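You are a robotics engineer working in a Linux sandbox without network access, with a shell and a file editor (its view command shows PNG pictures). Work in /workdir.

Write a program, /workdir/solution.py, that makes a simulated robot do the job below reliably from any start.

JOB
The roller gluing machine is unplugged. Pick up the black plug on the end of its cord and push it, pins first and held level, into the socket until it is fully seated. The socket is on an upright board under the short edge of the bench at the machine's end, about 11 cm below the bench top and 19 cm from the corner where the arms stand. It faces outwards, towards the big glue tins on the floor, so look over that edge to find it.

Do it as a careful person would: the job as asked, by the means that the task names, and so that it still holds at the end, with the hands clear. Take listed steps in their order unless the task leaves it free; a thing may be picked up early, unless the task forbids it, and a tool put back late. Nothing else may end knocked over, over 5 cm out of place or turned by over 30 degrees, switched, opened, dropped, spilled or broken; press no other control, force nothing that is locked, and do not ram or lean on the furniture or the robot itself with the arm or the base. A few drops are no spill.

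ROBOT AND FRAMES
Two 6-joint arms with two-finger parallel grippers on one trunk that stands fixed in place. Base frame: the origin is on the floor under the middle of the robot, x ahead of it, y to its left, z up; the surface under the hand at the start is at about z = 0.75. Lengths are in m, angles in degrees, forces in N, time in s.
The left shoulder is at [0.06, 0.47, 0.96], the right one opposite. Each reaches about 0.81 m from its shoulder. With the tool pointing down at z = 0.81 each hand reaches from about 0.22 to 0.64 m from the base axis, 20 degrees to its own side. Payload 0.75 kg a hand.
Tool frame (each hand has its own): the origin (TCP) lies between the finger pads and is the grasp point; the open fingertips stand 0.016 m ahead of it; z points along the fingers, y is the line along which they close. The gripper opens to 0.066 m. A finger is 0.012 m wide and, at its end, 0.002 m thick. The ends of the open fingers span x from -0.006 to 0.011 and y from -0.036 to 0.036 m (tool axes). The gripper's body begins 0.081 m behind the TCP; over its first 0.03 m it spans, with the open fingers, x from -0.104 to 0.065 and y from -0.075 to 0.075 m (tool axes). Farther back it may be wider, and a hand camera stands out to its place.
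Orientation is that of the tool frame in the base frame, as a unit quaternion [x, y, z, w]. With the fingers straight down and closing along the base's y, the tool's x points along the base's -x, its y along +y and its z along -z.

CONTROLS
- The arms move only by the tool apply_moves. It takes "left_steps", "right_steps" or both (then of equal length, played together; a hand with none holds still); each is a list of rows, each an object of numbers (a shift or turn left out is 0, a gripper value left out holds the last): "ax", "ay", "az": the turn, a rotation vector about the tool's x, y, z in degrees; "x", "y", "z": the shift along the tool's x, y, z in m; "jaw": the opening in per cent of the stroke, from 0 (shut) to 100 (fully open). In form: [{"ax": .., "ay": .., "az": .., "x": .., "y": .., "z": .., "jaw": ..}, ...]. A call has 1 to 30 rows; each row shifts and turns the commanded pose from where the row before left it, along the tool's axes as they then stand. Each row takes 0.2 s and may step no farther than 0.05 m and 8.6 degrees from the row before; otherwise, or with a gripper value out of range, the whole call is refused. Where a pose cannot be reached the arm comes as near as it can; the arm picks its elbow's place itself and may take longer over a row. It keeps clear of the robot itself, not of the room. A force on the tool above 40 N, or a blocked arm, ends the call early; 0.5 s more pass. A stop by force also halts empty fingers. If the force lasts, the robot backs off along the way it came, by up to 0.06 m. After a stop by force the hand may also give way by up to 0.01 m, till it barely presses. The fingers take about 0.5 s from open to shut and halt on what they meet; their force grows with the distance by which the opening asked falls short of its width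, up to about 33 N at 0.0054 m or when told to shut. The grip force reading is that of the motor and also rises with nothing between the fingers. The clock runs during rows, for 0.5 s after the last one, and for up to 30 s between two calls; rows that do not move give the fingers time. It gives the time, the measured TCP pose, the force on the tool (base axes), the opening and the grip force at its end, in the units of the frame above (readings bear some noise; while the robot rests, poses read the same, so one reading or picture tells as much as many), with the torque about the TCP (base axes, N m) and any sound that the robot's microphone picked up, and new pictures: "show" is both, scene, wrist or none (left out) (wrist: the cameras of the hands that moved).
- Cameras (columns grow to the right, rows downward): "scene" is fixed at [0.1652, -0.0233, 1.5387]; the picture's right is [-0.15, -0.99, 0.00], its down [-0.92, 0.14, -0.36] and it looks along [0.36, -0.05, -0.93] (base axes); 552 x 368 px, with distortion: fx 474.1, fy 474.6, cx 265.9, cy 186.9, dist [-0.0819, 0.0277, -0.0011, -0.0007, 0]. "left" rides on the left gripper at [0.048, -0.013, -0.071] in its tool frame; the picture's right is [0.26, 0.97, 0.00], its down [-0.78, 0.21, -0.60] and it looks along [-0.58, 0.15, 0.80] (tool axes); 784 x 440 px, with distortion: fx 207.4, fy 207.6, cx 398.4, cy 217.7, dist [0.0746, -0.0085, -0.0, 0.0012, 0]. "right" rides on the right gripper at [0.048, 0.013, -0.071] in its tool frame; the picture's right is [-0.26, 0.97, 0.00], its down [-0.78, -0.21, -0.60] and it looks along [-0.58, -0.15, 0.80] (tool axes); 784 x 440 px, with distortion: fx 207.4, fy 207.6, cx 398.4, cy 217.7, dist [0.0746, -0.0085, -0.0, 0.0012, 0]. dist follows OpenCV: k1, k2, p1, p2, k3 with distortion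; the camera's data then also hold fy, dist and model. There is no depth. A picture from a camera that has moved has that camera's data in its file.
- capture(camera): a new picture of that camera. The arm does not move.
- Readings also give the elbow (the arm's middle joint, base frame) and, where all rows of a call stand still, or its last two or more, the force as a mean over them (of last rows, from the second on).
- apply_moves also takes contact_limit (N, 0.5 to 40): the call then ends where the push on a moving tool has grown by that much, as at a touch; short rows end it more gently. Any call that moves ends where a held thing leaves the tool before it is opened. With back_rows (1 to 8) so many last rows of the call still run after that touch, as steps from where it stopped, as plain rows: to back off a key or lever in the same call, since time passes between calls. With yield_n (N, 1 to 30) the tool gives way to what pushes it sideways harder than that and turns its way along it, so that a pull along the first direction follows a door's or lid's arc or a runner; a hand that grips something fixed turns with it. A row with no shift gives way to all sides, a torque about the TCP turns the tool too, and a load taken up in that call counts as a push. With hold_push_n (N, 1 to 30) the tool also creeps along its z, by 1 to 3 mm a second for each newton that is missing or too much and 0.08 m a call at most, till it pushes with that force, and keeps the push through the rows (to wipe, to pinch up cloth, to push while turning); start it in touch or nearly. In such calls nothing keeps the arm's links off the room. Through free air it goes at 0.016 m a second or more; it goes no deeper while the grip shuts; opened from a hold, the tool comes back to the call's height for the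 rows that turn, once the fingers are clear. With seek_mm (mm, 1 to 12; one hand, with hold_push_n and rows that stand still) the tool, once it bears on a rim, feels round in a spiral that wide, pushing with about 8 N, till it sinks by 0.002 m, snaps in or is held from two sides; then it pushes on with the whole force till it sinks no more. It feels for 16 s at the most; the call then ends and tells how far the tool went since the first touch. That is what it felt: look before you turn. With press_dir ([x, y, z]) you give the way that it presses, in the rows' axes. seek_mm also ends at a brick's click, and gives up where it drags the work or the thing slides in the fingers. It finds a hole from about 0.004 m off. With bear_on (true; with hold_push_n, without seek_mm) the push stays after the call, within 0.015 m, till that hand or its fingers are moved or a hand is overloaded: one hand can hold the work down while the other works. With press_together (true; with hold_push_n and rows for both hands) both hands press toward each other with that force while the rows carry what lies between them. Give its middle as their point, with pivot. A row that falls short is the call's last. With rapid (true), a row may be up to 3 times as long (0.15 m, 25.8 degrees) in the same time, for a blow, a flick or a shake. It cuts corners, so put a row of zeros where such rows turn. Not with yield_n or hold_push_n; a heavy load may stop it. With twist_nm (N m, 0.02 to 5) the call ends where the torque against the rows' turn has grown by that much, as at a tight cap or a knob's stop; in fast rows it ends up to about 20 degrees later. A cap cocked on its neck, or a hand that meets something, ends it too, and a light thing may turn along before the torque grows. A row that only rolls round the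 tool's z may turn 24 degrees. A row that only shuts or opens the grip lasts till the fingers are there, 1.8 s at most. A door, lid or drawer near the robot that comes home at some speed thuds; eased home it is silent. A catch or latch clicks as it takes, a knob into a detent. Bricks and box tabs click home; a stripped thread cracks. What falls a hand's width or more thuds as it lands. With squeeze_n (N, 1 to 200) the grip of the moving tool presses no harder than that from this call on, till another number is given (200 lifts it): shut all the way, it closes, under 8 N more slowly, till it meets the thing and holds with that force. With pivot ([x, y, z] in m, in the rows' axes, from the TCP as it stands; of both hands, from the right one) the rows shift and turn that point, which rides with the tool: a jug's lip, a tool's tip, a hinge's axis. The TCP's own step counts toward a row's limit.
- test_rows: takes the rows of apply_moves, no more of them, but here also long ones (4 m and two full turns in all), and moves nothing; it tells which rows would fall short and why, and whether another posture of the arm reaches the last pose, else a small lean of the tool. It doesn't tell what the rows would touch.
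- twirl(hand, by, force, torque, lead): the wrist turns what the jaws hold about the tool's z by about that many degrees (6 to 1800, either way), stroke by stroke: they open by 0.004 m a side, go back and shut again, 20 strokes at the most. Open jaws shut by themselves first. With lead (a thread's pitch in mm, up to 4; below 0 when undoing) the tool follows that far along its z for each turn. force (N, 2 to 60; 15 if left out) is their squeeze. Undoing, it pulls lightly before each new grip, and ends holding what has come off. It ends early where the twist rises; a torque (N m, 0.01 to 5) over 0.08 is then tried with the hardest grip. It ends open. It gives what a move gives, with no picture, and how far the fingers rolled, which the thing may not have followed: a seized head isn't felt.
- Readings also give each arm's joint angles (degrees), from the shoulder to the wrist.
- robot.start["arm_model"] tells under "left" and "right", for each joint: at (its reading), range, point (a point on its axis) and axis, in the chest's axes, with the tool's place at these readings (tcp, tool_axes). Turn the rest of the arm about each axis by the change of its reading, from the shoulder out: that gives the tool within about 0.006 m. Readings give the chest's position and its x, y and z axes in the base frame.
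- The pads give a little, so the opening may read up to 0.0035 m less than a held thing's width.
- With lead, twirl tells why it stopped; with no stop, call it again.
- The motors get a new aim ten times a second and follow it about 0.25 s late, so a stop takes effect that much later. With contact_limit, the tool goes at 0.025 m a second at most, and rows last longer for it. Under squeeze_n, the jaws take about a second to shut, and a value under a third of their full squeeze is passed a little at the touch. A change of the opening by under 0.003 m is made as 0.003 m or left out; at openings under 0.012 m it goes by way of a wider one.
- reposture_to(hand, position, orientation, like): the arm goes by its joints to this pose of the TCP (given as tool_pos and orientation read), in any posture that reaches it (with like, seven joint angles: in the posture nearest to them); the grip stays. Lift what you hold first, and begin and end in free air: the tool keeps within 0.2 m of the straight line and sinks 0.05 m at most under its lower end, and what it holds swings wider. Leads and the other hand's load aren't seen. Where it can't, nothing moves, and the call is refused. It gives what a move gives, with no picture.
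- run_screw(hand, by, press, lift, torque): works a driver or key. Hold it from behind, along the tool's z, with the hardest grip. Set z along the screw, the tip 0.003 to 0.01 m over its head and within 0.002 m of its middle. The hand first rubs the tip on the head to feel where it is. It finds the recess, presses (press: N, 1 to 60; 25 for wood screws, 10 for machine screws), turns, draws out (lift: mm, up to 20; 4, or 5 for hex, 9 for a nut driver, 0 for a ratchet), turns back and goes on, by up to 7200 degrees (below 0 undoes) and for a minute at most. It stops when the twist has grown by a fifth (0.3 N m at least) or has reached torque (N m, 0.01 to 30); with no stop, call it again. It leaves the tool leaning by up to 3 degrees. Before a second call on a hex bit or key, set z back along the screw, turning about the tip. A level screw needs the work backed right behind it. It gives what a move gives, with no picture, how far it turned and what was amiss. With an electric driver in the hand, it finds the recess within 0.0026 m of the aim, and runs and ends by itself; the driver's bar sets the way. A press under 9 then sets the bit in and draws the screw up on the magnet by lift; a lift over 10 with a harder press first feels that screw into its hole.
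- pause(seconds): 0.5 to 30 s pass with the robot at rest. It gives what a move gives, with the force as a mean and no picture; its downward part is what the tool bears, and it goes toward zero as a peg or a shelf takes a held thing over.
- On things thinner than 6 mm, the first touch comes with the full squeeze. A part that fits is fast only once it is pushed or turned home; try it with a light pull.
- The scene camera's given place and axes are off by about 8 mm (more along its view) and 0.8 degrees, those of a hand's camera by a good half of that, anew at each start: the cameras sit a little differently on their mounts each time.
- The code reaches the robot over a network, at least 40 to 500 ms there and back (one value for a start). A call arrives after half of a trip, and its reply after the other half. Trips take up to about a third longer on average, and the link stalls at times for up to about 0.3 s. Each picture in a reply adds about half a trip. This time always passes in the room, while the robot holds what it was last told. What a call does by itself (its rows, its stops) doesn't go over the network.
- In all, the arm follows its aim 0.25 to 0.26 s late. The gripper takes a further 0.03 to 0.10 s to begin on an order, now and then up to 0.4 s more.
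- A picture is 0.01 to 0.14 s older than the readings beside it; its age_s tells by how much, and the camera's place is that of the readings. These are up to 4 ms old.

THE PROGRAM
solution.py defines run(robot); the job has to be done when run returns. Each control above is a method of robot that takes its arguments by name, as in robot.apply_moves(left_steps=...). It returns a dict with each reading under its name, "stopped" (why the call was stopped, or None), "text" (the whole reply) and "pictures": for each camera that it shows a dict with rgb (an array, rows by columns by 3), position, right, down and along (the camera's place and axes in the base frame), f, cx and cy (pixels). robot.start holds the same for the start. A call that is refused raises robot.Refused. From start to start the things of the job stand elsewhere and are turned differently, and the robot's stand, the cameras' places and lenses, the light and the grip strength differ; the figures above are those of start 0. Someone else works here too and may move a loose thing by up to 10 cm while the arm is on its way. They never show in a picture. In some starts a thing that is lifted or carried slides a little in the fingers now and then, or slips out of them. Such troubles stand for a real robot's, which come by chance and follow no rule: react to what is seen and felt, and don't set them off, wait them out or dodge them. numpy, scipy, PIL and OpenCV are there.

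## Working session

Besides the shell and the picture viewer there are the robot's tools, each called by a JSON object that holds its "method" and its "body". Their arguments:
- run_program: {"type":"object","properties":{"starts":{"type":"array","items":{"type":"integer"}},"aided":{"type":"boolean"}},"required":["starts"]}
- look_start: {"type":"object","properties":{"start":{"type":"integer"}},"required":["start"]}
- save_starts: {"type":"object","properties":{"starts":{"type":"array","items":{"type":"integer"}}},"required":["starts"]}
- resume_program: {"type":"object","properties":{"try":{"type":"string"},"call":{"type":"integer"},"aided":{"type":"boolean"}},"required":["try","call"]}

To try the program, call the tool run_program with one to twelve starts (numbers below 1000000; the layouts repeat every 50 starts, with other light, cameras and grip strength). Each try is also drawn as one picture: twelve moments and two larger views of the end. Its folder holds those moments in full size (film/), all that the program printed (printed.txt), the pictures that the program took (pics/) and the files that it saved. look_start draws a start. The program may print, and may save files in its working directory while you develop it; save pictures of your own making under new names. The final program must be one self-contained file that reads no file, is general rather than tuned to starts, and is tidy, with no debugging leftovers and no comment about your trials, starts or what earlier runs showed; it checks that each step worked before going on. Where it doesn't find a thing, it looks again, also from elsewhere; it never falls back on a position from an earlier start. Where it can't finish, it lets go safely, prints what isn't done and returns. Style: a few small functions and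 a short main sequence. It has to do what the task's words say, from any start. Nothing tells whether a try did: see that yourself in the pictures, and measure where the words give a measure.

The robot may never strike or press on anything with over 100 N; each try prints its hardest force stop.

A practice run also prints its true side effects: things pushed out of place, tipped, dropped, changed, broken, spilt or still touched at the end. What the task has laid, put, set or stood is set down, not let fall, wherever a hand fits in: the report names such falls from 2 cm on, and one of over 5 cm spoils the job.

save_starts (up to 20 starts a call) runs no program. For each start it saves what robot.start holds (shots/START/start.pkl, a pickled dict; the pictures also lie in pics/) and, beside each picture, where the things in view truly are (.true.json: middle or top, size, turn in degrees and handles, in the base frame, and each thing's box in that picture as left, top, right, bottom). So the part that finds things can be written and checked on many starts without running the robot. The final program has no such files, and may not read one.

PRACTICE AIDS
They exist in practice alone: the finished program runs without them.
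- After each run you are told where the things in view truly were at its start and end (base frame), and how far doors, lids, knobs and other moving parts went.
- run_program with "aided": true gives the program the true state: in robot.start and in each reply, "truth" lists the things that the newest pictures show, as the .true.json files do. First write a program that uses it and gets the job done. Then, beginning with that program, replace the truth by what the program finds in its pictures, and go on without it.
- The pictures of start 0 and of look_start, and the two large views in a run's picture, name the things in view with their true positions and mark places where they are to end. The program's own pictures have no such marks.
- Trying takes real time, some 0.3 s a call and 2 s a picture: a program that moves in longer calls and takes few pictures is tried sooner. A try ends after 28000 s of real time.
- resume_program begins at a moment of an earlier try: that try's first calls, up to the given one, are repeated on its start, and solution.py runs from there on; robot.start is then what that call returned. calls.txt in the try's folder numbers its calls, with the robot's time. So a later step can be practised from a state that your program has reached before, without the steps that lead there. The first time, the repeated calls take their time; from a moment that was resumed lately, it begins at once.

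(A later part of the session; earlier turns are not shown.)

```bash
cd /workdir && cat src/a_geometry.py src/b_vision.py src/z_debug.py; cat dev/ins.sh
```

```text
"""Plugs the roller gluing machine in.

The left hand's camera finds the socket under the bench's edge. The right hand picks the plug up by its body and
holds it out. The left hand takes it by the cord's boot, steers the pins into the holes by sight, lets go, and
pushes on the plug's back till it clicks home.
"""
import itertools

import cv2
import numpy as np
from scipy.optimize import least_squares
from scipy.spatial.transform import Rotation

MM = 0.001


# ---------------------------------------------------------------- poses (4 x 4 matrices)

def pose(axes=np.eye(3), origin=(0, 0, 0)):
    return np.vstack([np.column_stack([axes, origin]), [0, 0, 0, 1]])


def shift(x=0, y=0, z=0):
    return pose(origin=(x, y, z))


def turn(x=0, y=0, z=0):
    return pose(Rotation.from_rotvec((x, y, z), degrees=True).as_matrix())


def aim(z, x):
    """The turn whose z axis is z and whose x axis is nearest to x."""
    z, y = unit(z), unit(np.cross(z, x))
    return pose(np.column_stack([np.cross(y, z), y, z]))


def unit(v):
    return np.asarray(v) / (np.linalg.norm(v, axis=-1, keepdims=True) + 1e-12)


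def inv(a):
    return np.linalg.inv(a)


def carry(a, points):
    return np.asarray(points) @ a[:3, :3].T + a[:3, 3]


def between(a, b):
    """The shift and the turn (degrees) that lead from a to b, in a's axes."""
    d = inv(a) @ b
    return np.r_[d[:3, 3], Rotation.from_matrix(d[:3, :3]).as_rotvec(degrees=True)]


def moved(a, by):
    return a @ shift(*by[:3]) @ turn(*by[3:])


def heading(a, near):
    """The direction of the pose's x axis, counted so that it lies within half a turn of near."""
    return (np.degrees(np.arctan2(a[1, 0], a[0, 0])) - near + 180) % 360 + near - 180


# ---------------------------------------------------------------- shapes (convex parts, as points)

def rounded(corners, radius):
    k = np.arange(150) + 0.5
    z, angle = 1 - k / 75, 2.39996 * k
    ball = np.column_stack([np.sqrt(1 - z * z) * np.cos(angle), np.sqrt(1 - z * z) * np.sin(angle), z])
    return (np.array(corners, float)[:, None] + radius * ball).reshape(-1, 3) * MM


def block(x, y, z, radius):
    return rounded(list(itertools.product(*[(a + radius, b - radius) for a, b in (x, y, z)])), radius)


def ring(centre, radius, axis):
    angle = np.linspace(0, 2 * np.pi, 24, endpoint=False)
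    circle = radius * np.column_stack([np.cos(angle), np.sin(angle), 0 * angle])
    return (np.roll(circle, axis + 1, 1) + centre) * MM


def fingers(width, front, back):
    """The two wedges of a gripper between two depths (mm) along the tool's z."""
    tip, root = np.array([-2.2, 7.9, 0.35, 2.0]), np.array([-17.7, 17.6, 4.35, 20.4])
    cuts = [(tip + (root - tip) * (16 - z) / 46, z) for z in (front, back)]
    return [np.array([(x, side * (width / 2 / MM + y), z) for cut, z in cuts for x in cut[:2] for y in cut[2:]]) * MM
            for side in (1, -1)]


def finger_shape(width, back):
    """The fingers' outline from their tips to a depth (mm) along the tool's z."""
    return [(part, 1) for part in fingers(width, 16, back)] + [(part, None) for part in fingers(width, back + 1, -60)]


# A shape lists its parts with a weight for their outlines: above 0 for a dark part, below 0 for a bright one,
# None for a part that only hides others.
# The plug's origin is the middle of its body, its pins point along -z and its cord along -y.
# The socket's origin is the middle of its face, and its z points out of the face.
BODY = block((-18, 18), (-20, 20), (-12, 12), 6)
BOOT = np.vstack([ring((0, y, 0), 5.5, 1) for y in (-18, -35.5)])
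PINS = [rounded([(x, 0, -12), (x, 0, -28.7)], 2.3) for x in (-9.5, 9.5)]
PLUG = [(BODY, 1), (BOOT, 1)]
SOCKET = [(block((-42, 42), (-42, 42), (-9.5, 0), 3), -0.5)] + [(ring((x, 0, 0.4), 2.65, 2), 3) for x in (-9.5, 9.5)]
PIN_TIPS, GRIPPED = shift(z=-0.031), shift(y=-0.027)
HAND = block((-110, 75), (-85, 85), (-230, 20), 5)
HAND_CORNERS = np.array([(x, side * y, z) for side in (1, -1) for x, y, z in
                         ((22, 75, -81), (-22, 75, -81), (65, 25, -67), (-104, 25, -95))]) * MM
OPEN_TIPS = np.array([(3, 35, 16), (3, -35, 16)]) * MM
BENCH = 0.75
LYING = BENCH + 0.025        # the height of the plug's middle on the bench


# ---------------------------------------------------------------- seeing

GLARE = 0.35        # pixels by which the bright side of an edge spreads over the dark one


def best(fits):
    return max(fits, key=lambda fit: fit[0], default=(0, None))


class View:
    """A picture, the camera that took it, and the fitting of outlines to its edges."""

    def __init__(self, picture, place=None):
        axes = np.column_stack([picture[k] for k in ("right", "down", "along")])
        self.place = pose(axes, picture["position"]) if place is None else place
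        self.lens = np.array([[picture["f"], 0, picture["cx"]], [0, picture["fy"], picture["cy"]], [0, 0, 1]])
        self.dist = np.array(picture["dist"], float)
        self.rgb = np.asarray(picture["rgb"], np.float32)
        self.grey = self.rgb @ np.float32([0.45, 0.45, 0.1])
        self.level = cv2.GaussianBlur(self.grey, (0, 0), 5) + 15
        self.logs = np.log(cv2.GaussianBlur(self.rgb, (0, 0), 0.8) + 12)
        self.warmth = self.logs[..., 0] - self.logs[..., 2]
        self.size = np.array(self.grey.shape[::-1])
        self.hidden = np.zeros(self.grey.shape, np.uint8)

    def pixels(self, points):
        p = carry(inv(self.place), points)
        xy = p[:, :2] / np.maximum(p[:, 2:], 0.2 * np.linalg.norm(p, axis=1, keepdims=True))
        r2 = np.minimum((xy * xy).sum(1, keepdims=True), 4)
        xy = xy * (1 + self.dist[0] * r2 + self.dist[1] * r2 * r2) + r2 * self.dist[3:1:-1] \
            + 2 * xy * (xy @ self.dist[3:1:-1])[:, None]
        return xy * self.lens.diagonal()[:2] + self.lens[:2, 2]

    def rays(self, pixels):
        xy = cv2.undistortPoints(np.float64(pixels).reshape(-1, 1, 2), self.lens, self.dist)[:, 0]
        return np.column_stack([xy, np.ones(len(xy))]) @ self.place[:3, :3].T

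    def cover(self, parts, margin=0):
        mask = np.zeros(self.grey.shape, np.uint8)
        for part in parts:
            hull = np.int32(np.round(cv2.convexHull(np.float32(self.pixels(part)))))
            cv2.fillConvexPoly(mask, hull, 1)
            if margin:
                cv2.polylines(mask, [hull], True, 1, 2 * margin)
        return mask

    def outline(self, shape, at):
        """Points on the shape's outline (own frame), their outward normals in the picture, and their signs."""
        found, hulls = [], []
        for part, sign in shape:
            uv = self.pixels(carry(at, part))
            k = cv2.convexHull(np.float32(uv), returnPoints=False)[:, 0]
            hulls.append(uv[k])
            if sign is not None:
                k = np.r_[k, k[0]]
                run = np.r_[0, np.cumsum(np.linalg.norm(np.diff(uv[k], axis=0), axis=1))]
                s = np.arange(0, run[-1], 2.0)
                on, ahead, behind = (np.column_stack([np.interp((s + d) % run[-1], run, c)
                                                      for c in np.column_stack([uv[k], part[k]]).T])
                                     for d in (0, 1, -1))
                normal = unit((ahead - behind)[:, 1::-1] * (1, -1))
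                found.append(np.column_stack([on, normal, np.full(len(s), sign), np.full(len(s), len(hulls) - 1)]))
        found = np.vstack(found)
        found = found[np.all((found[:, :2] > 3) & (found[:, :2] < self.size - 4), axis=1)]
        for i, hull in enumerate(hulls):
            sides = unit((np.roll(hull, -1, 0) - hull)[:, ::-1] * (1, -1))
            outside = (found[:, :2] @ sides.T - (hull * sides).sum(1)).max(1) > 1.5
            found = found[outside | (found[:, 8] == i) | (found[:, 7] * (shape[i][1] or 0) < 0)]
        found = found[self.hidden[np.int32(found[:, 1]), np.int32(found[:, 0])] == 0]
        return found[:, 2:5], found[:, 5:7], found[:, 7]

    def slopes(self, blur):
        soft = cv2.GaussianBlur(self.grey, (0, 0), blur)
        return np.dstack(np.gradient(soft)[::-1]) * (blur + 0.7) / self.level[..., None]

    @staticmethod
    def edges(slopes, uv, normal, sign):
        """How strongly the picture brightens outwards (sign 1), darkens (-1) or does either (0) at uv[point, k]."""
        rise = (cv2.remap(slopes, np.float32(uv), None, cv2.INTER_LINEAR) * normal[:, None]).sum(2)
        return rise * np.sign(sign)[:, None]

    def search(self, shape, guesses, reach, keep):
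        """Slides each guess across the picture by up to reach pixels; gives the best poses."""
        slopes, ranked = self.slopes(1.8), []
        steps = np.array(list(itertools.product(np.arange(-reach, reach + 1, 2.0), repeat=2)))
        for at in guesses:
            points, normal, sign = (a[::2] for a in self.outline(shape, at))
            if len(points) > 8:
                uv = self.pixels(carry(at, points))[:, None] + steps
                score = np.abs(sign) @ np.tanh(self.edges(slopes, uv, normal, sign) / 0.15) / (np.abs(sign).sum() + 8)
                here = self.pixels([at[:3, 3]])[0]
                rays = unit(self.rays([here, here + steps[score.argmax()]]))
                slide = (rays[1] - rays[0]) * np.linalg.norm(at[:3, 3] - self.place[:3, 3])
                ranked.append((score.max(), shift(*slide) @ at))
        return [at for _, at in sorted(ranked, key=lambda r: -r[0])[:keep]]

    def fit(self, shape, at, prior, doubt, widths=(3, 3, 2, 2, 1.5, 1.5, 1, 1)):
        """Draws the outline on to the edges, held to prior with the doubt (m, degrees); gives a score and the pose."""
        slopes, across = self.slopes(0.7), np.arange(-8, 8.1, 0.25)
        stiffness, tiny = np.diag(1 / np.square(doubt)), np.array([1e-5] * 3 + [1e-2] * 3)
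        for width in widths:
            points, normal, sign = self.outline(shape, at)
            if len(points) < 10:
                return 0, at
            uv = self.pixels(carry(at, points))
            outward = (across - GLARE * np.sign(sign)[:, None])[..., None] * normal[:, None]
            edge = np.maximum(self.edges(slopes, uv[:, None] + outward, normal, sign), 0)
            peak, inner = np.zeros_like(edge), edge[:, 1:-1]
            peak[:, 1:-1] = np.tanh(inner / 0.12) ** 2 * (inner > edge[:, :-2]) * (inner >= edge[:, 2:])
            jac = np.column_stack([((self.pixels(carry(moved(at, d), points)) - uv) * normal).sum(1)
                                   for d in np.diag(tiny)]) / tiny
            step = np.zeros(6)
            for _ in range(4):
                like = peak * np.exp(-0.5 * ((across - (jac @ step)[:, None]) / width) ** 2)
                like *= np.abs(sign)[:, None] / (like.sum(1, keepdims=True) + 0.25)
                weight = like.sum(1)[:, None] / (4 * width ** 2)
                step = np.linalg.solve(jac.T @ (weight * jac) + stiffness,
                                       jac.T @ (like @ across) / (4 * width ** 2) + stiffness @ between(at, prior))
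            at = moved(at, step)
        agree = (np.sqrt(peak) * np.exp(-0.5 * (across - (jac @ step)[:, None]) ** 2)).max(1)
        return np.abs(sign) @ agree / (np.abs(sign).sum() + 10), at

    def find(self, shape, guess, spread, doubt, turns=(np.eye(4),)):
        """The best fit within spread (m) of the guess, tried with each of the turns: its score and its pose."""
        sight = guess[:3, 3] - self.place[:3, 3]
        far = np.linalg.norm(sight)
        depths = 0.03 * np.arange(-int(spread / far / 0.03), int(spread / far / 0.03) + 1)
        guesses = [shift(*sight * depth) @ guess @ other for depth in depths for other in turns]
        starts = self.search(shape, guesses, 2 * np.ceil(0.6 * spread / far * self.lens[0, 0]), 6 + len(turns) // 7)
        return best([(0, guess)] + [self.fit(shape, at, at, [spread] * 3 + list(doubt)) for at in starts])

    def from_above(self, low, high, level):
        """A map of the level plane between two corners, 2 mm a pixel: its points and how far each is from black."""
        x, y = np.meshgrid(np.arange(low[0], high[0], 2 * MM), np.arange(low[1], high[1], 2 * MM))
        points = np.dstack([x, y, np.full(x.shape, level)])
        uv = np.float32(self.pixels(points.reshape(-1, 3)).reshape(*x.shape, 2))
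        gaudy = np.minimum(self.logs[..., 1], np.log(180)) + 2 * np.abs(self.warmth + 0.15)
        gaudy[self.hidden > 0] = np.nan
        return points, cv2.remap(np.float32(gaudy), uv, None, cv2.INTER_NEAREST, borderValue=np.nan)


def dark_spots(view, corner):
    """The three likeliest places on the bench where a dark, plug-sized thing has bare wood beside it."""
    points, gaudy = view.from_above(corner + (-0.08, -0.42), corner + (0.46, 0.11), LYING)

    def round_about(radius):
        angles = np.linspace(0, 2 * np.pi, 24, endpoint=False)
        steps = np.int32(np.round(radius * np.column_stack([np.cos(angles), np.sin(angles)])))
        return np.sort([np.roll(gaudy, step, (0, 1)) for step in steps], axis=0)

    score = np.nan_to_num(round_about(21)[7:14].mean(0) - np.maximum(round_about(6)[20], round_about(2)[20]))
    score[np.isnan(round_about(21)[17] + round_about(12)[23])] = 0
    score = cv2.GaussianBlur(score, (0, 0), 2)
    peaks = (score == cv2.dilate(score, np.ones((31, 31)))) & (score > 0.4)
    peaks[:35], peaks[-35:], peaks[:, :35], peaks[:, -35:] = (False,) * 4
    return points[peaks][np.argsort(-score[peaks])[:3]]


def boot_showing(view, plug):
    """How much of the boot's place beside the body looks black (up to 1), or like wood, lit or shaded (down to -1)."""
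    body, boot, about = (view.cover([carry(plug, part)]) for part in (BODY, BOOT, 2 * BODY))
    if not np.any(about > body):
        return 0
    black = view.grey < 0.75 * np.percentile(view.grey[about > body], 70)
    black &= view.warmth < np.median(view.warmth[about > body]) - 0.08
    return np.where(black, 1, -1)[boot > body].sum() / (boot.sum() + 1)


def clutter_test(view, corner, spot):
    """A function that tells which points are seen against things on the bench, other than the one at the spot."""
    def patch(x, y):
        return view.cover([np.r_[corner, BENCH] + block(x, y, (0, 0), 0)])

    logs = np.log(cv2.medianBlur(np.uint8(view.rgb), 13) + 12.0)
    logs -= np.median(logs[patch((45, 280), (-220, -45)) > 0], axis=0)
    not_wood = (np.abs(logs).max(2) > 0.5) | (np.ptp(logs, axis=2) > 0.14)
    not_wood[view.cover([spot + ring((0, 0, 0), 40, 2)]) > 0] = False
    clutter = cv2.dilate(not_wood * patch((45, 560), (-500, -45)), np.ones((21, 21))).T
    return lambda points: clutter[tuple(np.int32(np.clip(view.pixels(points), 0, view.size - 1)).T)]


# ======== DEBUG (not part of the final program)
import pickle, sys, time, traceback
np.set_printoptions(precision=1, suppress=True, linewidth=220)
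_F = open('debug.txt', 'w')
def _p(*a): print(*a, file=_F, flush=True)
LOG = []; STATE = dict(calls=0, truth={}, n=0, t=0)
def _ypr(T): return np.round(Rotation.from_matrix(T[:3,:3]).as_euler('ZXY',degrees=True),1)
def _grip(g):
    z = g[:3, 2]; return f"lean {np.degrees(np.arcsin(-z[1])):.0f} side {np.degrees(np.arctan2(-z[0], -z[2])):.0f} flip {np.sign(g[1, 0]):.0f}"
def _tr():
    t = STATE['truth'].get('roller gluing machine plug')
    return '' if t is None else f"T{np.round(np.array(t['centre'])*1000)} y{t['yaw']} t{t['tilt']}"
def _depth():
    t, s = STATE['truth'].get('roller gluing machine plug'), STATE['truth'].get('socket')
    return '' if not (t and s) else f"T{(t['centre'][1]-s['centre'][1])*1000-33:.0f}/{t['tilt']}"
def _checkpoint(arm, *more):
    pickle.dump(dict(call=STATE['calls'], arm={k: v for k, v in vars(arm).items() if k not in ('robot', 'reply')}, more=more), open(f"ckpt{STATE['calls']}.pkl", 'wb'))
class _Spy:
    def __init__(s, robot):
        s._r = robot; s.start = robot.start; s.Refused = robot.Refused; s._see(robot.start)
    def _see(s, r):
        STATE['t'] = r.get('time_s') or STATE['t']
        for t in r.get('truth') or []: STATE['truth'][t['name']] = t
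    def __getattr__(s, name):
        def f(**k):
            r = getattr(s._r, name)(**k); STATE['calls'] += 1; s._see(r); STATE['reply'] = r
            if r['stopped'] or 'out of reach' in r['text'] or r.get('heard'):
                _p('  !!', STATE['calls'], _who(), r['stopped'], r.get('heard'), [l[:150] for l in r['text'].split('\n') if 'reach' in l])
            return r
        return f
def _who():
    return '>'.join(f.name for f in traceback.extract_stack() if f.filename == traceback.extract_stack()[-1].filename and f.name not in ('run','_run','f','_who','_find','_drive','_look','<listcomp>','<genexpr>'))
_find0, _drive0, _look0, _run = View.find, Arm.drive, Arm.look, run
def _find(self, shape, guess, *a, **k):
    t0 = time.process_time(); score, at = _find0(self, shape, guess, *a, **k)
    name = 'socket' if shape[0][0] is SOCKET[0][0] else 'plug' if shape[0][0] is BODY else 'tips'
    d = between(guess, at) * ([1000] * 3 + [1] * 3)
    _p(f"c{STATE['calls']} t{STATE['t']:.0f} #{len(LOG)} {_who()} {name} {score:.2f} at {at[:3,3]*1000} {_ypr(at)} d {d} ({time.process_time()-t0:.1f}s)", _tr() if name == 'plug' else '')
    LOG.append(dict(name=name, who=_who(), picture=self._pic, place=self.place.copy(), hidden=np.packbits(self.hidden > 0), shape=shape, guess=guess, args=(a, k), at=at, score=score, call=STATE['calls'], truth=dict(STATE['truth']), reply={k: v for k, v in STATE['reply'].items() if k != 'pictures'}))
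    return score, at
_init0 = View.__init__
def _init(self, picture, *a): _init0(self, picture, *a); self._pic = picture
def _drive(self, aims, **k):
    ok = _drive0(self, aims, **k); r = self.reply
    if k.get("show") is None: _p(f"  c{STATE['calls']} {_who()} {self.side} p{self.tool[:3,3]*1000} q{self.joints} lag{self.sent-self.joints} w{self.width*1000:.1f} F{np.array(r.get(self.side+'_mean force') or r[self.side+'_force'])}", k or '')
    return ok
View.find, Arm.drive, View.__init__ = _find, _drive, _init
def run(robot):
    try: _run(_Spy(robot))
    except Exception: _p(traceback.format_exc()); print(traceback.format_exc()[-300:])
    pickle.dump(LOG, open('log.pkl', 'wb'))
# compact insertion trace: sh dev/ins.sh RUN [lines]
grep "start_pins\|   tips\|   held\|TROUBLE\|   force" runs/$1/debug.txt | grep -v '#' | sed 's/fetch_and_start>//; s/start_pins>//; s/>reach>lead_to//; s/slide_in>urge>//; s/{.*//; s/ left p\[[^]]*\]//; s/lag\[[^]]*\]//; s/  */ /g' | awk '/^ c[0-9]/{printf "\n%s",$0;next}{printf " |%s",$0}' | cut -c1-190 | head -${2:-60}
```

```bash
cd /workdir && sh dev/ins.sh 055_start312 60; echo; sh dev/ins.sh 055_start307 70
```

```text
 | held [-0.4 0.6 -1.5 1.1 -1.5 -1.5]
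 c31 reach>lead_to q[ 51.9 38.1 95.1 102.6 35.4 84.8] w9.6 F[ 11.2 -14.1 -9.9] 
 c32 reach>lead_to q[ 41. 21.1 106.3 57.9 19. -70.8] w9.6 F[ 13.7 -11.5 -7.4]  | held [-0.8 1.1 0.3 1. -2.6 -0.9]
 c34 go q[ 39. 44. 103.8 87. 17.2 -105.1] w9.6 F[-9.9 7.8 7.9]  | tips [-10.1 -35.5 63.8 2.9 2.2 4.7] 
 c36 go q[ 42.4 49.9 98. 101.6 14.2 -116.6] w9.6 F[-6.9 9.2 9. ]  | tips [ -1.6 -12. 30.9 2.1 0.2 2.4] 
 c38 go q[ 44. 52.6 95.4 110.6 13.9 -124.1] w9.6 F[-7.2 8.9 10. ]  | tips [-0.4 -2.6 13.6 0.9 0.6 1.4] 
 c40 line_up>go q[ 44.8 53.6 94.4 114.3 13.2 -126.7] w9.6 F[-5.4 9.6 10.7]  | tips [-0.2 1.2 8.2 0.8 -0.4 1.1] 
 c42 line_up>go q[ 45.1 53.8 94. 115.9 13.1 -128.1] w9.6 F[-6.5 7.8 10.1]  | tips [-0.7 0.9 4.5 0.4 0. 0.9] 
 c44 line_up>go q[ 45.2 54.1 93.7 116. 13.1 -128.1] w9.6 F[-7.2 10.7 10.1]  | tips [-0.8 2.3 3.6 0.4 -0.2 1. ] 
 c46 line_up>go q[ 45.4 54.1 93.3 113.4 12.9 -125.3] w9.6 F[-2.1 2.6 -7.3]  | tips [ 1.2 -0.4 0.8 0.3 -0.3 0.9] 
 c48 line_up>go q[ 45.6 54.3 93.2 115.3 13.1 -127.3] w9.6 F[-7.8 10.1 9.8]  | tips [-1.6 0.8 -0.7 0.4 0. 0.9] 
 c50 press q[ 45.6 54.3 93. 115.4 12.9 -127.3] w9.6 F[-4. 9.9 8.1]  | force 3 | tips [-0.9 0.1 -1.4 0.2 -0.2 0.8] 
 c52 press q[ 45.9 54.3 92.7 114.9 12.9 -127.1] w9.6 F[-6.3 12.3 11.6]  | force 5 | tips [-0. 0.5 -3.2 3.1 -4.5 2.1] 
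 c54 press q[ 45.4 54.6 92.6 115.5 15. -128.4] w9.6 F[-9.7 17.2 19.1]  | force 7 | tips [ 0.2 1. -3.7 5.9 -5. 2.6] 
 c56 press q[ 44.2 55.3 92.7 116.7 19.4 -131. ] w9.9 F[-11.7 18.3 20.8]  | force 9 | tips [-0.1 1.4 -3.9 8.6 -4.2 3.2] 
 c58 press q[ 42.5 56.7 92.6 118.5 26.3 -134.6] w9.9 F[-4.2 10.9 15.2]  | force 11 | tips [-0. 0.7 -3.5 11.5 -3.7 2.5] 
 c60 press q[ 40.2 59.3 92.7 121.7 36.1 -139.3] w10.2 F[-5.4 12.4 16.2]  | force 13 | tips [-0.3 0.8 -3.8 11.1 -3. 3.1] 
 c62 press q[ 38.3 62.7 92.1 124.6 45.8 -144. ] w10.2 F[-7. 17.9 19.9]  | force 15 | tips [-0.5 1.2 -4.4 10. -3. 3. ] 
 c64 press q[ 37.2 66.2 90.9 127.4 54.3 -148.2] w10.2 F[-5.9 18.4 20.8]  | force 18 | tips [-0.5 1.7 -4.4 9.8 -4.5 2.9] 
 c66 press q[ 36.4 69.2 90.4 129.8 60.7 -151.4] w9.9 F[-7.3 2. 10.1]  | force -3 | tips [ 1.2 2. -3.4 2.2 -10.2 3.5] 
 c68 press q[ 36.4 69.2 90.5 129.9 60.8 -153.6] w9.6 F[ 0.4 -3.4 2.4]  | force -6 | tips [ 2.7 1.3 0.6 2. -6.1 8. ] 
 c70 go q[ 33.7 69.5 91.1 126.1 64.2 -159. ] w9.3 F[ 4.8 -5.1 1.3] 
 c71 go q[ 27.1 62.4 100.6 119.8 69.4 -161.5] w9.3 F[ 9.9 -5.9 -16.1]  | tips [ 1.9 -40.9 59.1 -2.2 -1.1 0.2] 
 c73 go q[ 31.5 66.6 94.1 121.5 65.8 -159.8] w9.3 F[-10.5 7. 11.3]  | tips [ -3.6 -15.8 27.1 0.1 0.9 0.9] 
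 c75 go q[ 33.4 68.9 91.2 124.5 64.7 -160.1] w9.3 F[-9.9 9.2 11.4]  | tips [-1.2 -6.2 12.1 1.4 -1.4 0.9] 
 c77 line_up>go q[ 34.2 69.2 89.7 124.2 62.4 -159.5] w9.3 F[-10.4 7.6 11.4]  | tips [-0. -1. 6.5 2.9 -1.7 0.5] 
 c79 line_up>go q[ 34.6 69.5 88.9 124.4 62. -159.2] w9.3 F[-10.6 8.5 11. ]  | tips [ 0.2 -0.6 2.2 2.8 -1.7 0.6] 
 c81 line_up>go q[ 35.2 69.5 88.6 124.8 61.3 -159.2] w9.3 F[-9.7 9. 10. ]  | tips [-0.5 0.7 -1. 3.9 -1.8 0.6] 
 c83 press q[ 35.3 69.5 88.3 124.6 61.1 -159.2] w9.3 F[-9.8 8.5 9.7]  | force 3 | tips [-0.5 0.2 -2.2 4.7 -1.3 0.4] 
 c85 press q[ 35.7 69.6 88.3 125.9 61.2 -159.3] w9.3 F[-5.1 6.9 6.9]  | force 5 | tips [-0.4 0.3 -2.6 6.9 -1.4 1.2] 
 c87 press q[ 36.3 69.6 88.2 127.4 61.1 -160. ] w9.3 F[0.3 2.5 3.2]  | force 7 | tips [-0.5 0.4 -4. 9.9 -1. 1.3] 
 c89 press q[ 37. 69.6 88.8 130.1 61. -161.5] w9.0 F[6.3 2.1 0.9]  | force 9 | tips [-0.2 0.7 -4.6 10.9 -1.4 1.2] 
 c91 press q[ 37.4 69.4 89.3 131.9 60.9 -162.4] w9.0 F[5. 7.3 3.7]  | force 11 | tips [-0.3 0.6 -4.5 11. -1. 1.2] 
 c93 press q[ 37.9 69.5 89.5 133.6 60.8 -163. ] w8.1 F[5. 8. 2.8]  | force 13 | tips [-0.4 1.1 -4.4 12.1 -1.4 1.4] 
 c95 press q[ 38.4 69.3 90.1 135.6 60.9 -164. ] w8.1 F[ 3.6 11.6 5.6]  | force 15 | tips [-0.5 1. -4.3 12.4 -1.4 1.3] 
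 c97 press q[ 38.9 69.3 90.4 137.2 60.9 -164.4] w8.1 F[ 3.8 14.2 6.5]  | force 18 | tips [ 0. 0.7 -4.5 13.3 -2.3 1. ] 
 c99 press q[ 38.3 69.2 92. 139.8 60.9 -163.5] w7.8 F[ 5.3 -4.5 -1.8]  | force -3 | tips [ 4.2 3.5 4.7 9.9 -4.6 4.4] 
 c101 go q[ 36.5 69.2 93.7 137.3 64.7 -164.8] w7.8 F[ 5.1 -4.8 0.4] 
 c102 go q[ 28.7 67.2 99.5 129.9 78.5 -166.6] w7.8 F[ 8.6 -5.4 -16.6]  | tips [ 5.6 -43.3 75.7 -0.7 -0.4 0.9] 
 c104 go q[ 36.1 69.4 93.9 136.4 69.4 -166. ] w7.8 F[-9. 7.2 11.5]  | tips [ -3.4 -12.1 23.4 3.4 -3.3 2.6] 
 c106 go q[ 37. 69.3 91.5 135.1 64.7 -165.4] w7.8 F[-9.9 8.3 11.7]  | tips [ 0. -6.5 4.3 6. -2. 1.7] 
 c108 line_up>go q[ 37.6 69.3 91.2 135.7 62.4 -165.5] w7.8 F[-9. 8.4 10.7]  | tips [ 0.4 0.3 2.3 8. -3.2 2. ] 
 c110 line_up>go q[ 37.7 69.4 90.6 135.7 62. -165.3] w7.8 F[-9.6 8.6 11.2]  | tips [ 2.4 -1. 0.6 7.8 -3.1 1.9] 
 c112 line_up>go q[ 37.6 69.4 90.6 135.3 62. -165.4] w7.8 F[ 4.4 -4.6 1.2]  | tips [ 1.1 -0.6 0.5 7.9 -3. 1.7] 
 c114 line_up>go q[ 37.4 69.4 90.7 134.9 62.2 -165.2] w7.8 F[ 3.1 -3.1 2.1]  | tips [ 1.6 -0.2 2.3 8. -2.7 1.7] 
 c116 line_up>go q[ 37.5 69.4 90.9 135.1 62.1 -165.2] w7.8 F[ 6.9 -4.6 -0.3]  | tips [-0.1 0.7 2. 8.3 -2.9 2. ] 
 c118 line_up>go q[ 37.5 69.5 90.5 134.7 62.3 -164.9] w7.8 F[-8.5 7.2 10.2]  | tips [ 0.6 -1.2 0.6 7.8 -2.8 1.7] 
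 c120 line_up>go q[ 37.5 69.5 90.4 134.8 62.2 -164.9] w7.8 F[-10.5 9.3 11.5]  | tips [ 1.2 -1.5 0.4 7.9 -2.8 1.7] 
 c122 line_up>go q[ 37.6 69.4 90.7 135.2 62.1 -165.2] w7.8 F[ 4.9 -3.3 0.5]  | tips [ 0.4 -0. 1.2 8.2 -2.9 1.8] 
 c124 line_up>go q[ 37.6 69.4 90.7 135.1 62. -165.2] w7.8 F[-9.2 8.8 9.9]  | tips [-0. 0.1 0.9 8.3 -3.1 1.8] 
 c126 line_up>go q[ 37.5 69.4 90.5 134.9 62. -165. ] w7.8 F[-9.7 7.1 10.9]  | tips [ 1.7 -0.6 1. 8.3 -2.9 1.7] 
 c128 press q[ 37.7 69.4 90.4 134.8 61.9 -165.2] w7.8 F[-7.8 8.6 10.2]  | force 3 | tips [ 0.4 -0.7 -0.4 8.4 -2.8 1.4] 
 c130 press q[ 37.9 69.5 90.3 134.9 61.5 -165.5] w7.8 F[-5.3 8.2 6.4]  | force 5 | tips [-0.1 0.3 -1.9 9.2 -2.7 1.1] 
 c132 press q[ 38.5 69.5 90.3 136.4 61.2 -165.7] w7.8 F[-1.7 7.6 5.5]  | force 7 | tips [ 0.1 0.6 -3.5 10. -3.4 1.4] 
 c134 press q[ 38.9 69.5 90.5 137.9 61.4 -166.2] w7.8 F[ 0.9 11.1 5.5]  | force 9 | tips [ 0.5 0.7 -3.5 11.2 -3.8 1.3] 
 c136 press q[ 39.4 69.4 90.8 139.5 61.3 -166.7] w7.8 F[ 0.7 11.9 6.2]  | force 11 | tips [ 0.6 0.7 -3.7 13.3 -3.6 1.1] 
 c138 press q[ 39.9 69.3 91.1 141.2 61.2 -167. ] w8.1 F[ 1.9 10.5 5.7]  | force 13 | tips [ 0.7 0.7 -3.8 14.4 -3.6 0.9] 
 c140 press q[ 40.5 69.2 91.3 143. 61. -166.9] w8.1 F[ 2.3 10.9 7.2]  | force 15 | tips [ 1. 0.7 -3.8 16.5 -4.1 0.6] 
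 c142 press q[ 41.1 69. 91.6 145.1 60.9 -166.4] w8.4 F[ 2.8 11. 7.4]  | force 18 | tips [ 1.4 0.8 -3.7 18.6 -4.5 0.2] 
 c144 press q[ 40.4 69. 93.2 148. 61. -163.3] w7.8 F[ 5.1 -5.3 -0.1]  | force -3 | tips [ 3.1 4.9 6.9 15.3 -8.4 10.2] 

 | held [-0.7 0.1 -0.5 1.5 -1.6 -0.1]
 c41 reach>lead_to q[ 49.4 38.6 80.3 62.7 45.3 120.6] w9.6 F[ 9.4 -11.6 -8.1] 
 c42 reach>lead_to q[ 41.6 19.7 106.6 59.3 20.3 -71.3] w9.6 F[ 12.3 -11.5 -6.4]  | held [-0.3 0.8 -0.5 3.7 -1.6 1.4]
 c44 go q[ 38.2 42.9 105.6 96.3 20.6 -114.1] w9.6 F[-10. 7.3 8.9]  | tips [-12.8 -42.9 67.9 3.2 2.2 5. ] 
 c46 go q[ 42.1 50.5 98.9 114.5 18.4 -128.5] w9.6 F[-7.5 9.4 8.9]  | tips [ -3.5 -11.5 31.1 1.9 0.4 2.9] 
 c48 go q[ 43.8 52.9 96.9 124.4 18.4 -137.2] w9.6 F[-7. 8.8 8.7]  | tips [-3.5 -2.3 16.2 1. 0.2 1.6] 
 c50 line_up>go q[ 44.5 53.9 95.9 129.3 18.4 -141.5] w9.6 F[-6.4 8.4 9.4]  | tips [-1.3 0. 9.3 0.2 0. 0.5] 
 c52 line_up>go q[ 44.8 54.5 95.3 131. 18.5 -142.9] w9.6 F[-6.9 9.6 8.9]  | tips [-0.2 1.7 6.1 -0.2 -0.3 0.3] 
 c54 line_up>go q[ 45.2 54.6 94.5 130.3 17.7 -141.9] w9.6 F[-7.9 9.7 8. ]  | tips [ 0.2 1.4 3.3 0. -0.5 0.1] 
 c56 line_up>go q[ 45.4 54.6 94.3 130.9 17.5 -142.6] w9.6 F[-6.2 8.7 8.8]  | tips [-0.4 0.9 1. -0.2 -0.5 -0.1] 
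 c58 line_up>go q[ 45.6 54.7 94. 130.7 17.5 -142.1] w9.6 F[-8. 9.8 7.8]  | tips [-0.6 -0.4 -1.6 -0.3 0.2 -0.1] 
 c60 press q[ 45.9 54.7 93.7 130.7 16.7 -142. ] w9.6 F[-7.3 12.2 8.2]  | force 3 | tips [-0.3 0.3 -2.4 0.8 -0.6 -0.1] 
 c62 press q[ 46.1 54.8 93.3 129.5 16.9 -140.7] w9.6 F[-6.8 10.1 7.3]  | force 5 | tips [-0.2 1.1 -3.9 4.2 -4.4 1.9] 
 c64 press q[ 45.6 55.3 93.3 131.1 20.2 -143.5] w9.6 F[-5.7 12. 15.4]  | force 7 | tips [ 0.3 1.4 -4.9 8.5 -4.6 2.2] 
 c66 press q[ 44.1 56.9 93.9 133.4 27.4 -146.9] w9.9 F[-6.5 14.7 18.1]  | force 9 | tips [ 0.2 0.6 -4.4 8.2 -4.5 1.3] 
 c68 press q[ 42.7 58.9 94.1 134.8 34.9 -149.7] w9.9 F[-4.9 15.9 17.6]  | force 11 | tips [ 0.5 -0.2 -4.5 6.6 -4.8 0.7] 
 c70 press q[ 41.5 60.8 94. 135.3 41.3 -150.8] w9.9 F[-14.4 25.9 25.1]  | force 13 | tips [ 0.4 0.2 -4.8 6.9 -4.3 1.1]  | !! 72 press>drive stopped in row 3 (left hand): the force on the too
 c72 press q[ 40.9 62.2 93.6 135.5 44.9 -152.4] w9.9 F[-13.9 27.2 25.8]  | force 15 | tips [-0.1 0.7 -4.9 7.8 -3.1 1.1] 
 c74 press q[ 40.3 64.5 93.6 138.3 51.3 -154.7] w9.9 F[-6.7 21.7 20.9]  | force 18 | tips [ 0.1 0.9 -5.1 5.7 -3.8 1.1] 
 c76 press q[ 39.9 66.4 93.4 140. 56. -155.8] w9.6 F[ 0.8 -4.3 2.1]  | force -3 | tips [-0. 0.9 -4.9 1.1 -4.4 1.3] 
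 c78 press q[ 39.8 66.3 93.5 140.2 56.3 -156.6] w9.6 F[ 3.9 -9.7 -14.9]  | force -6 | tips [ 0.1 0.8 -4.2 2.1 -4.5 1.4] 
 c80 press q[ 38.6 66.4 93.5 141.5 57.8 -157.2] w9.6 F[ 5.3 -4.8 -12.8]  | force -9 | tips [ 9.9 -3.3 3.9 4.7 -3.8 6.9] 
 c82 go q[ 37.3 68.1 95.3 140.6 64.6 -162.5] w9.6 F[ 3.9 -3.9 1.6] 
 c83 go q[ 30.8 62.1 104.7 135.6 71.9 -165.6] w9.6 F[ 7.7 -6.2 -15.6]  | tips [ 6.3 -40.8 60.8 -2. -2.5 -0.3] 
 c85 go q[ 35. 66.1 99. 137.1 68.3 -164.2] w9.6 F[-8.5 6. 10.7]  | tips [ -3.8 -14.7 30. 1.8 -0.1 1. ] 
 c87 go q[ 37. 68.6 95.4 139.9 67. -164.1] w9.6 F[-7.3 7.7 10.4]  | tips [-1.2 -4.2 14.2 2.1 -2.1 1.3] 
 c89 line_up>go q[ 37.7 68.7 94.4 140.5 64.6 -163.9] w9.6 F[-8.1 8. 9.3]  | tips [-0.5 2.2 10.5 3.6 -2.3 1.5] 
 c91 line_up>go q[ 37.8 68.7 94.1 140.5 64.1 -163.6] w9.6 F[-7.5 7.6 8.4]  | tips [ 0. 1.9 9.3 3.6 -2.3 1.6] 
 c93 line_up>go q[ 37.9 68.8 94. 140.4 64.2 -163.6] w9.6 F[-8.5 7.9 9.5]  | tips [-0.4 1.9 8.7 3.5 -2.3 1.6] 
 c95 line_up>go q[ 37.9 68.8 93.4 139.9 63.8 -163.6] w9.6 F[-8.1 7.5 10.2]  | tips [ 1. 0.7 6.6 3.7 -2. 1.2] 
 c97 line_up>go q[ 38. 68.9 93.3 140.1 63.7 -163.6] w9.6 F[-8. 7.8 10.3]  | tips [ 0.4 1.1 5.5 3.8 -2.1 1.3] 
 c99 line_up>go q[ 38.2 68.8 93.3 140.1 63.5 -163.6] w9.6 F[-6.5 6.6 8.3]  | tips [ 0.2 0.9 4.6 3.8 -2.2 1.3] 
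 c101 line_up>go q[ 38.3 68.9 93.2 140.1 63.5 -163.5] w9.6 F[-2.6 4.5 4.9]  | tips [-0.4 0.8 3.6 3.7 -2.4 1.3] 
 c103 line_up>go q[ 38.4 68.8 93.2 140.3 63.5 -163.7] w9.6 F[-8.6 7.3 11.3]  | tips [-0.1 0.6 3.4 3.7 -2.3 1.4] 
 c105 line_up>go q[ 38.3 68.8 93.1 140.1 63.5 -163.4] w9.6 F[-8.1 7.4 10. ]  | tips [-0.1 0.6 3.4 3.7 -2.4 1.4] 
 c107 line_up>go q[ 38.3 68.8 93.1 140.1 63.5 -163.4] w9.6 F[-8.6 7.2 9.9]  | tips [-0.2 0.5 3.4 3.6 -2.2 1.4] 
 c109 press q[ 38.4 68.9 93. 140.1 63.5 -163.6] w9.6 F[-7.3 6.3 11.1]  | force 3 | tips [-0.7 -0. 2. 3.5 -1.9 1.3] 
 c111 press q[ 38.8 69. 92.6 140.2 63.6 -163.6] w9.6 F[-8. 9.3 10.4]  | force 5 | tips [-1.9 -0.4 -0.5 3.9 -1.8 1.3] 
 c113 press q[ 39. 69. 92.1 140.5 63.1 -163.6] w9.6 F[-7.2 10.9 9.7]  | force 7 | tips [-0.1 -0.1 -1.7 7.1 -2.3 1.8] 
 c115 go q[ 36.9 69. 94.2 140. 65.5 -164.3] w9.6 F[ 3.8 -5. -0.4] 
 c116 go q[ 29.4 65.7 101.3 133.1 76.7 -165.1] w9.6 F[ 8.8 -6.1 -16. ]  | tips [ 7.8 -37.6 61.2 -1.4 -1.4 0.6] 
 c118 go q[ 34.3 68.6 97.4 137.2 73.6 -165.4] w9.6 F[-8.4 6.8 9.6]  | tips [ -2.5 -16.9 31. 2.6 0.4 0.9] 
 c120 go q[ 37.5 68.8 96. 142.1 68.2 -165.1] w9.6 F[-7.2 6.4 10.8]  | tips [-2. -2.5 17.6 5.8 -3. 2.7] 
 c122 line_up>go q[ 38.3 68.8 94.7 142.6 65. -165.1] w9.6 F[-7.2 6.9 10.4]  | tips [ 0.9 2.1 12. 7.3 -3.4 2.3] 
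 c124 line_up>go q[ 38.6 68.8 94.1 142.7 64.5 -165. ] w9.6 F[-8.3 6.6 10.4]  | tips [ 1.2 1.9 8.4 7.2 -3.5 2.2] 
 c126 line_up>go q[ 38.6 68.9 93.5 142. 64. -164.6] w9.6 F[-8.6 6.2 10.1]  | tips [ 0.8 2.4 6.5 7.6 -3. 2.3] 
 c128 line_up>go q[ 38.6 68.9 93.2 141.9 63.9 -164.6] w9.6 F[-6.4 6.3 10.8]  | tips [ 2.1 1.6 5.8 7.3 -2.9 2.1] 
 c130 line_up>go q[ 39. 68.9 93.3 142.5 63.9 -164.6] w9.6 F[-4.4 3.8 7. ]  | tips [ 0.6 1.2 3.3 7.2 -3.2 2.3] 
 c132 line_up>go q[ 39.1 68.9 93.1 142.6 63.9 -164.8] w9.6 F[-7.8 5.4 9.2]  | tips [ 1.4 -0.3 2.5 7. -3.2 2. ] 
 c134 line_up>go q[ 39.1 68.9 93.1 142.6 63.7 -164.8] w9.6 F[-8.2 5.1 7.4]  | tips [ 1.3 1. 3. 7.4 -3.1 2.2] 
 c136 line_up>go q[ 39.1 68.9 93.2 142.7 63.7 -164.9] w9.6 F[-6.3 3.9 8.5]  | tips [ 1.1 1. 3. 7.4 -3.1 2.2] 
 c138 line_up>go q[ 39.1 68.9 93.2 143.2 63.8 -165.1] w9.6 F[-7.1 6.2 11.2]  | tips [ 3.1 0.6 3.6 7.2 -3.7 2.3] 
 c140 line_up>go q[ 39.1 68.9 93.2 143.2 63.8 -165.1] w9.6 F[-5.6 4.4 10.1]  | tips [ 3.1 0.6 3.6 7.1 -3.7 2.3] 
 c142 press q[ 39.1 69. 93.1 142.5 64. -165. ] w9.6 F[-1.2 1.2 5.1]  | force 3 | tips [ 0.6 -0.1 2.3 7. -3. 2.1] 
 c144 press q[ 39.5 69. 93.1 142.7 64.1 -165.1] w9.6 F[-6.8 7.8 8.7]  | force 5 | tips [-1.5 -0.4 0.1 7.1 -2.6 2.1] 
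 c146 press q[ 39.7 69. 92.6 143. 63.9 -165.2] w9.6 F[-7.3 11.3 9.7]  | force 7 | tips [-0.4 -0.4 -0.7 10.3 -2.6 2.5] 
 c148 go q[ 37.9 69. 94.6 143.2 66.5 -166.2] w9.6 F[ 3.5 -4.4 -0.8] 
 c149 go q[ 29.7 68.2 100.4 135.5 81.5 -167.3] w9.6 F[ 7.9 -5.3 -17.3]  | tips [ 9.4 -38.4 63. 0. 0.2 0.3] 
 c151 go q[ 36. 68.5 99.1 142.9 74.9 -167.7] w9.6 F[-7.6 7.2 10. ]  | tips [ -4.3 -17. 31.6 5.9 -0.5 2. ] 
 c153 go q[ 39.1 68.9 96.9 147.7 69.2 -167.5] w9.6 F[-5.7 6.5 9.2]  | tips [-1.3 -3.1 16.9 10.4 -2.9 3.6] 
 c155 line_up>go q[ 40.2 69. 95.9 149.2 66.7 -167.5] w9.6 F[-6.7 8.4 9.7]  | tips [-0.6 1.4 11.2 11.6 -3.9 3.8] 
 c157 line_up>go q[ 40.6 69. 95.3 149.5 66.1 -167.7] w9.6 F[-6.8 8.1 9.1]  | tips [ 0.3 1. 8. 11.7 -3.8 3.6] 
 c159 line_up>go q[ 40.8 69. 95.2 149.9 66. -167.6] w9.6 F[-6.4 6.3 10.4]  | tips [ 0.1 0.7 6.6 11.4 -4.2 3.6] 
 c161 line_up>go q[ 40.8 69. 95. 149.9 65.9 -167.6] w9.6 F[-6.3 6.4 11.1]  | tips [ 0.9 -0.1 5.7 11.3 -4.3 3.6] 
 c163 line_up>go q[ 41.1 69. 95. 150.1 65.5 -167.6] w9.6 F[-5.1 4.9 6.3]  | tips [-0.7 1.2 4.6 11.4 -4.7 3.8] 
 c165 line_up>go q[ 40.8 68.9 94.9 149.6 65.2 -167.5] w9.6 F[-9.3 6.3 8.3]  | tips [ 0.7 1.4 5.6 11.6 -4.2 3.6] 
 c167 line_up>go q[ 40.9 69. 94.8 149.8 65.4 -167.6] w9.6 F[-1.9 2.4 5.8]  | tips [ 0.1 1.4 4.5 11.5 -4.5 3.7] 
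 c169 line_up>go q[ 41.1 69. 94.7 150.1 65.7 -167.8] w9.6 F[-7.3 5.9 11.3]  | tips [ 1. -0.4 3.7 11.1 -4.6 3.5] 
 c171 line_up>go q[ 41.1 69. 94.7 149.9 65.3 -167.9] w9.6 F[-7.4 4.9 6.5]  | tips [ 0.9 0.8 4.1 11.6 -4.5 3.5] 
 c173 line_up>go q[ 41.1 69. 94.7 150.1 65.3 -167.9] w9.6 F[-5.9 4.6 10. ]  | tips [ 0.8 0.9 4.1 11.5 -4.6 3.6] 
```

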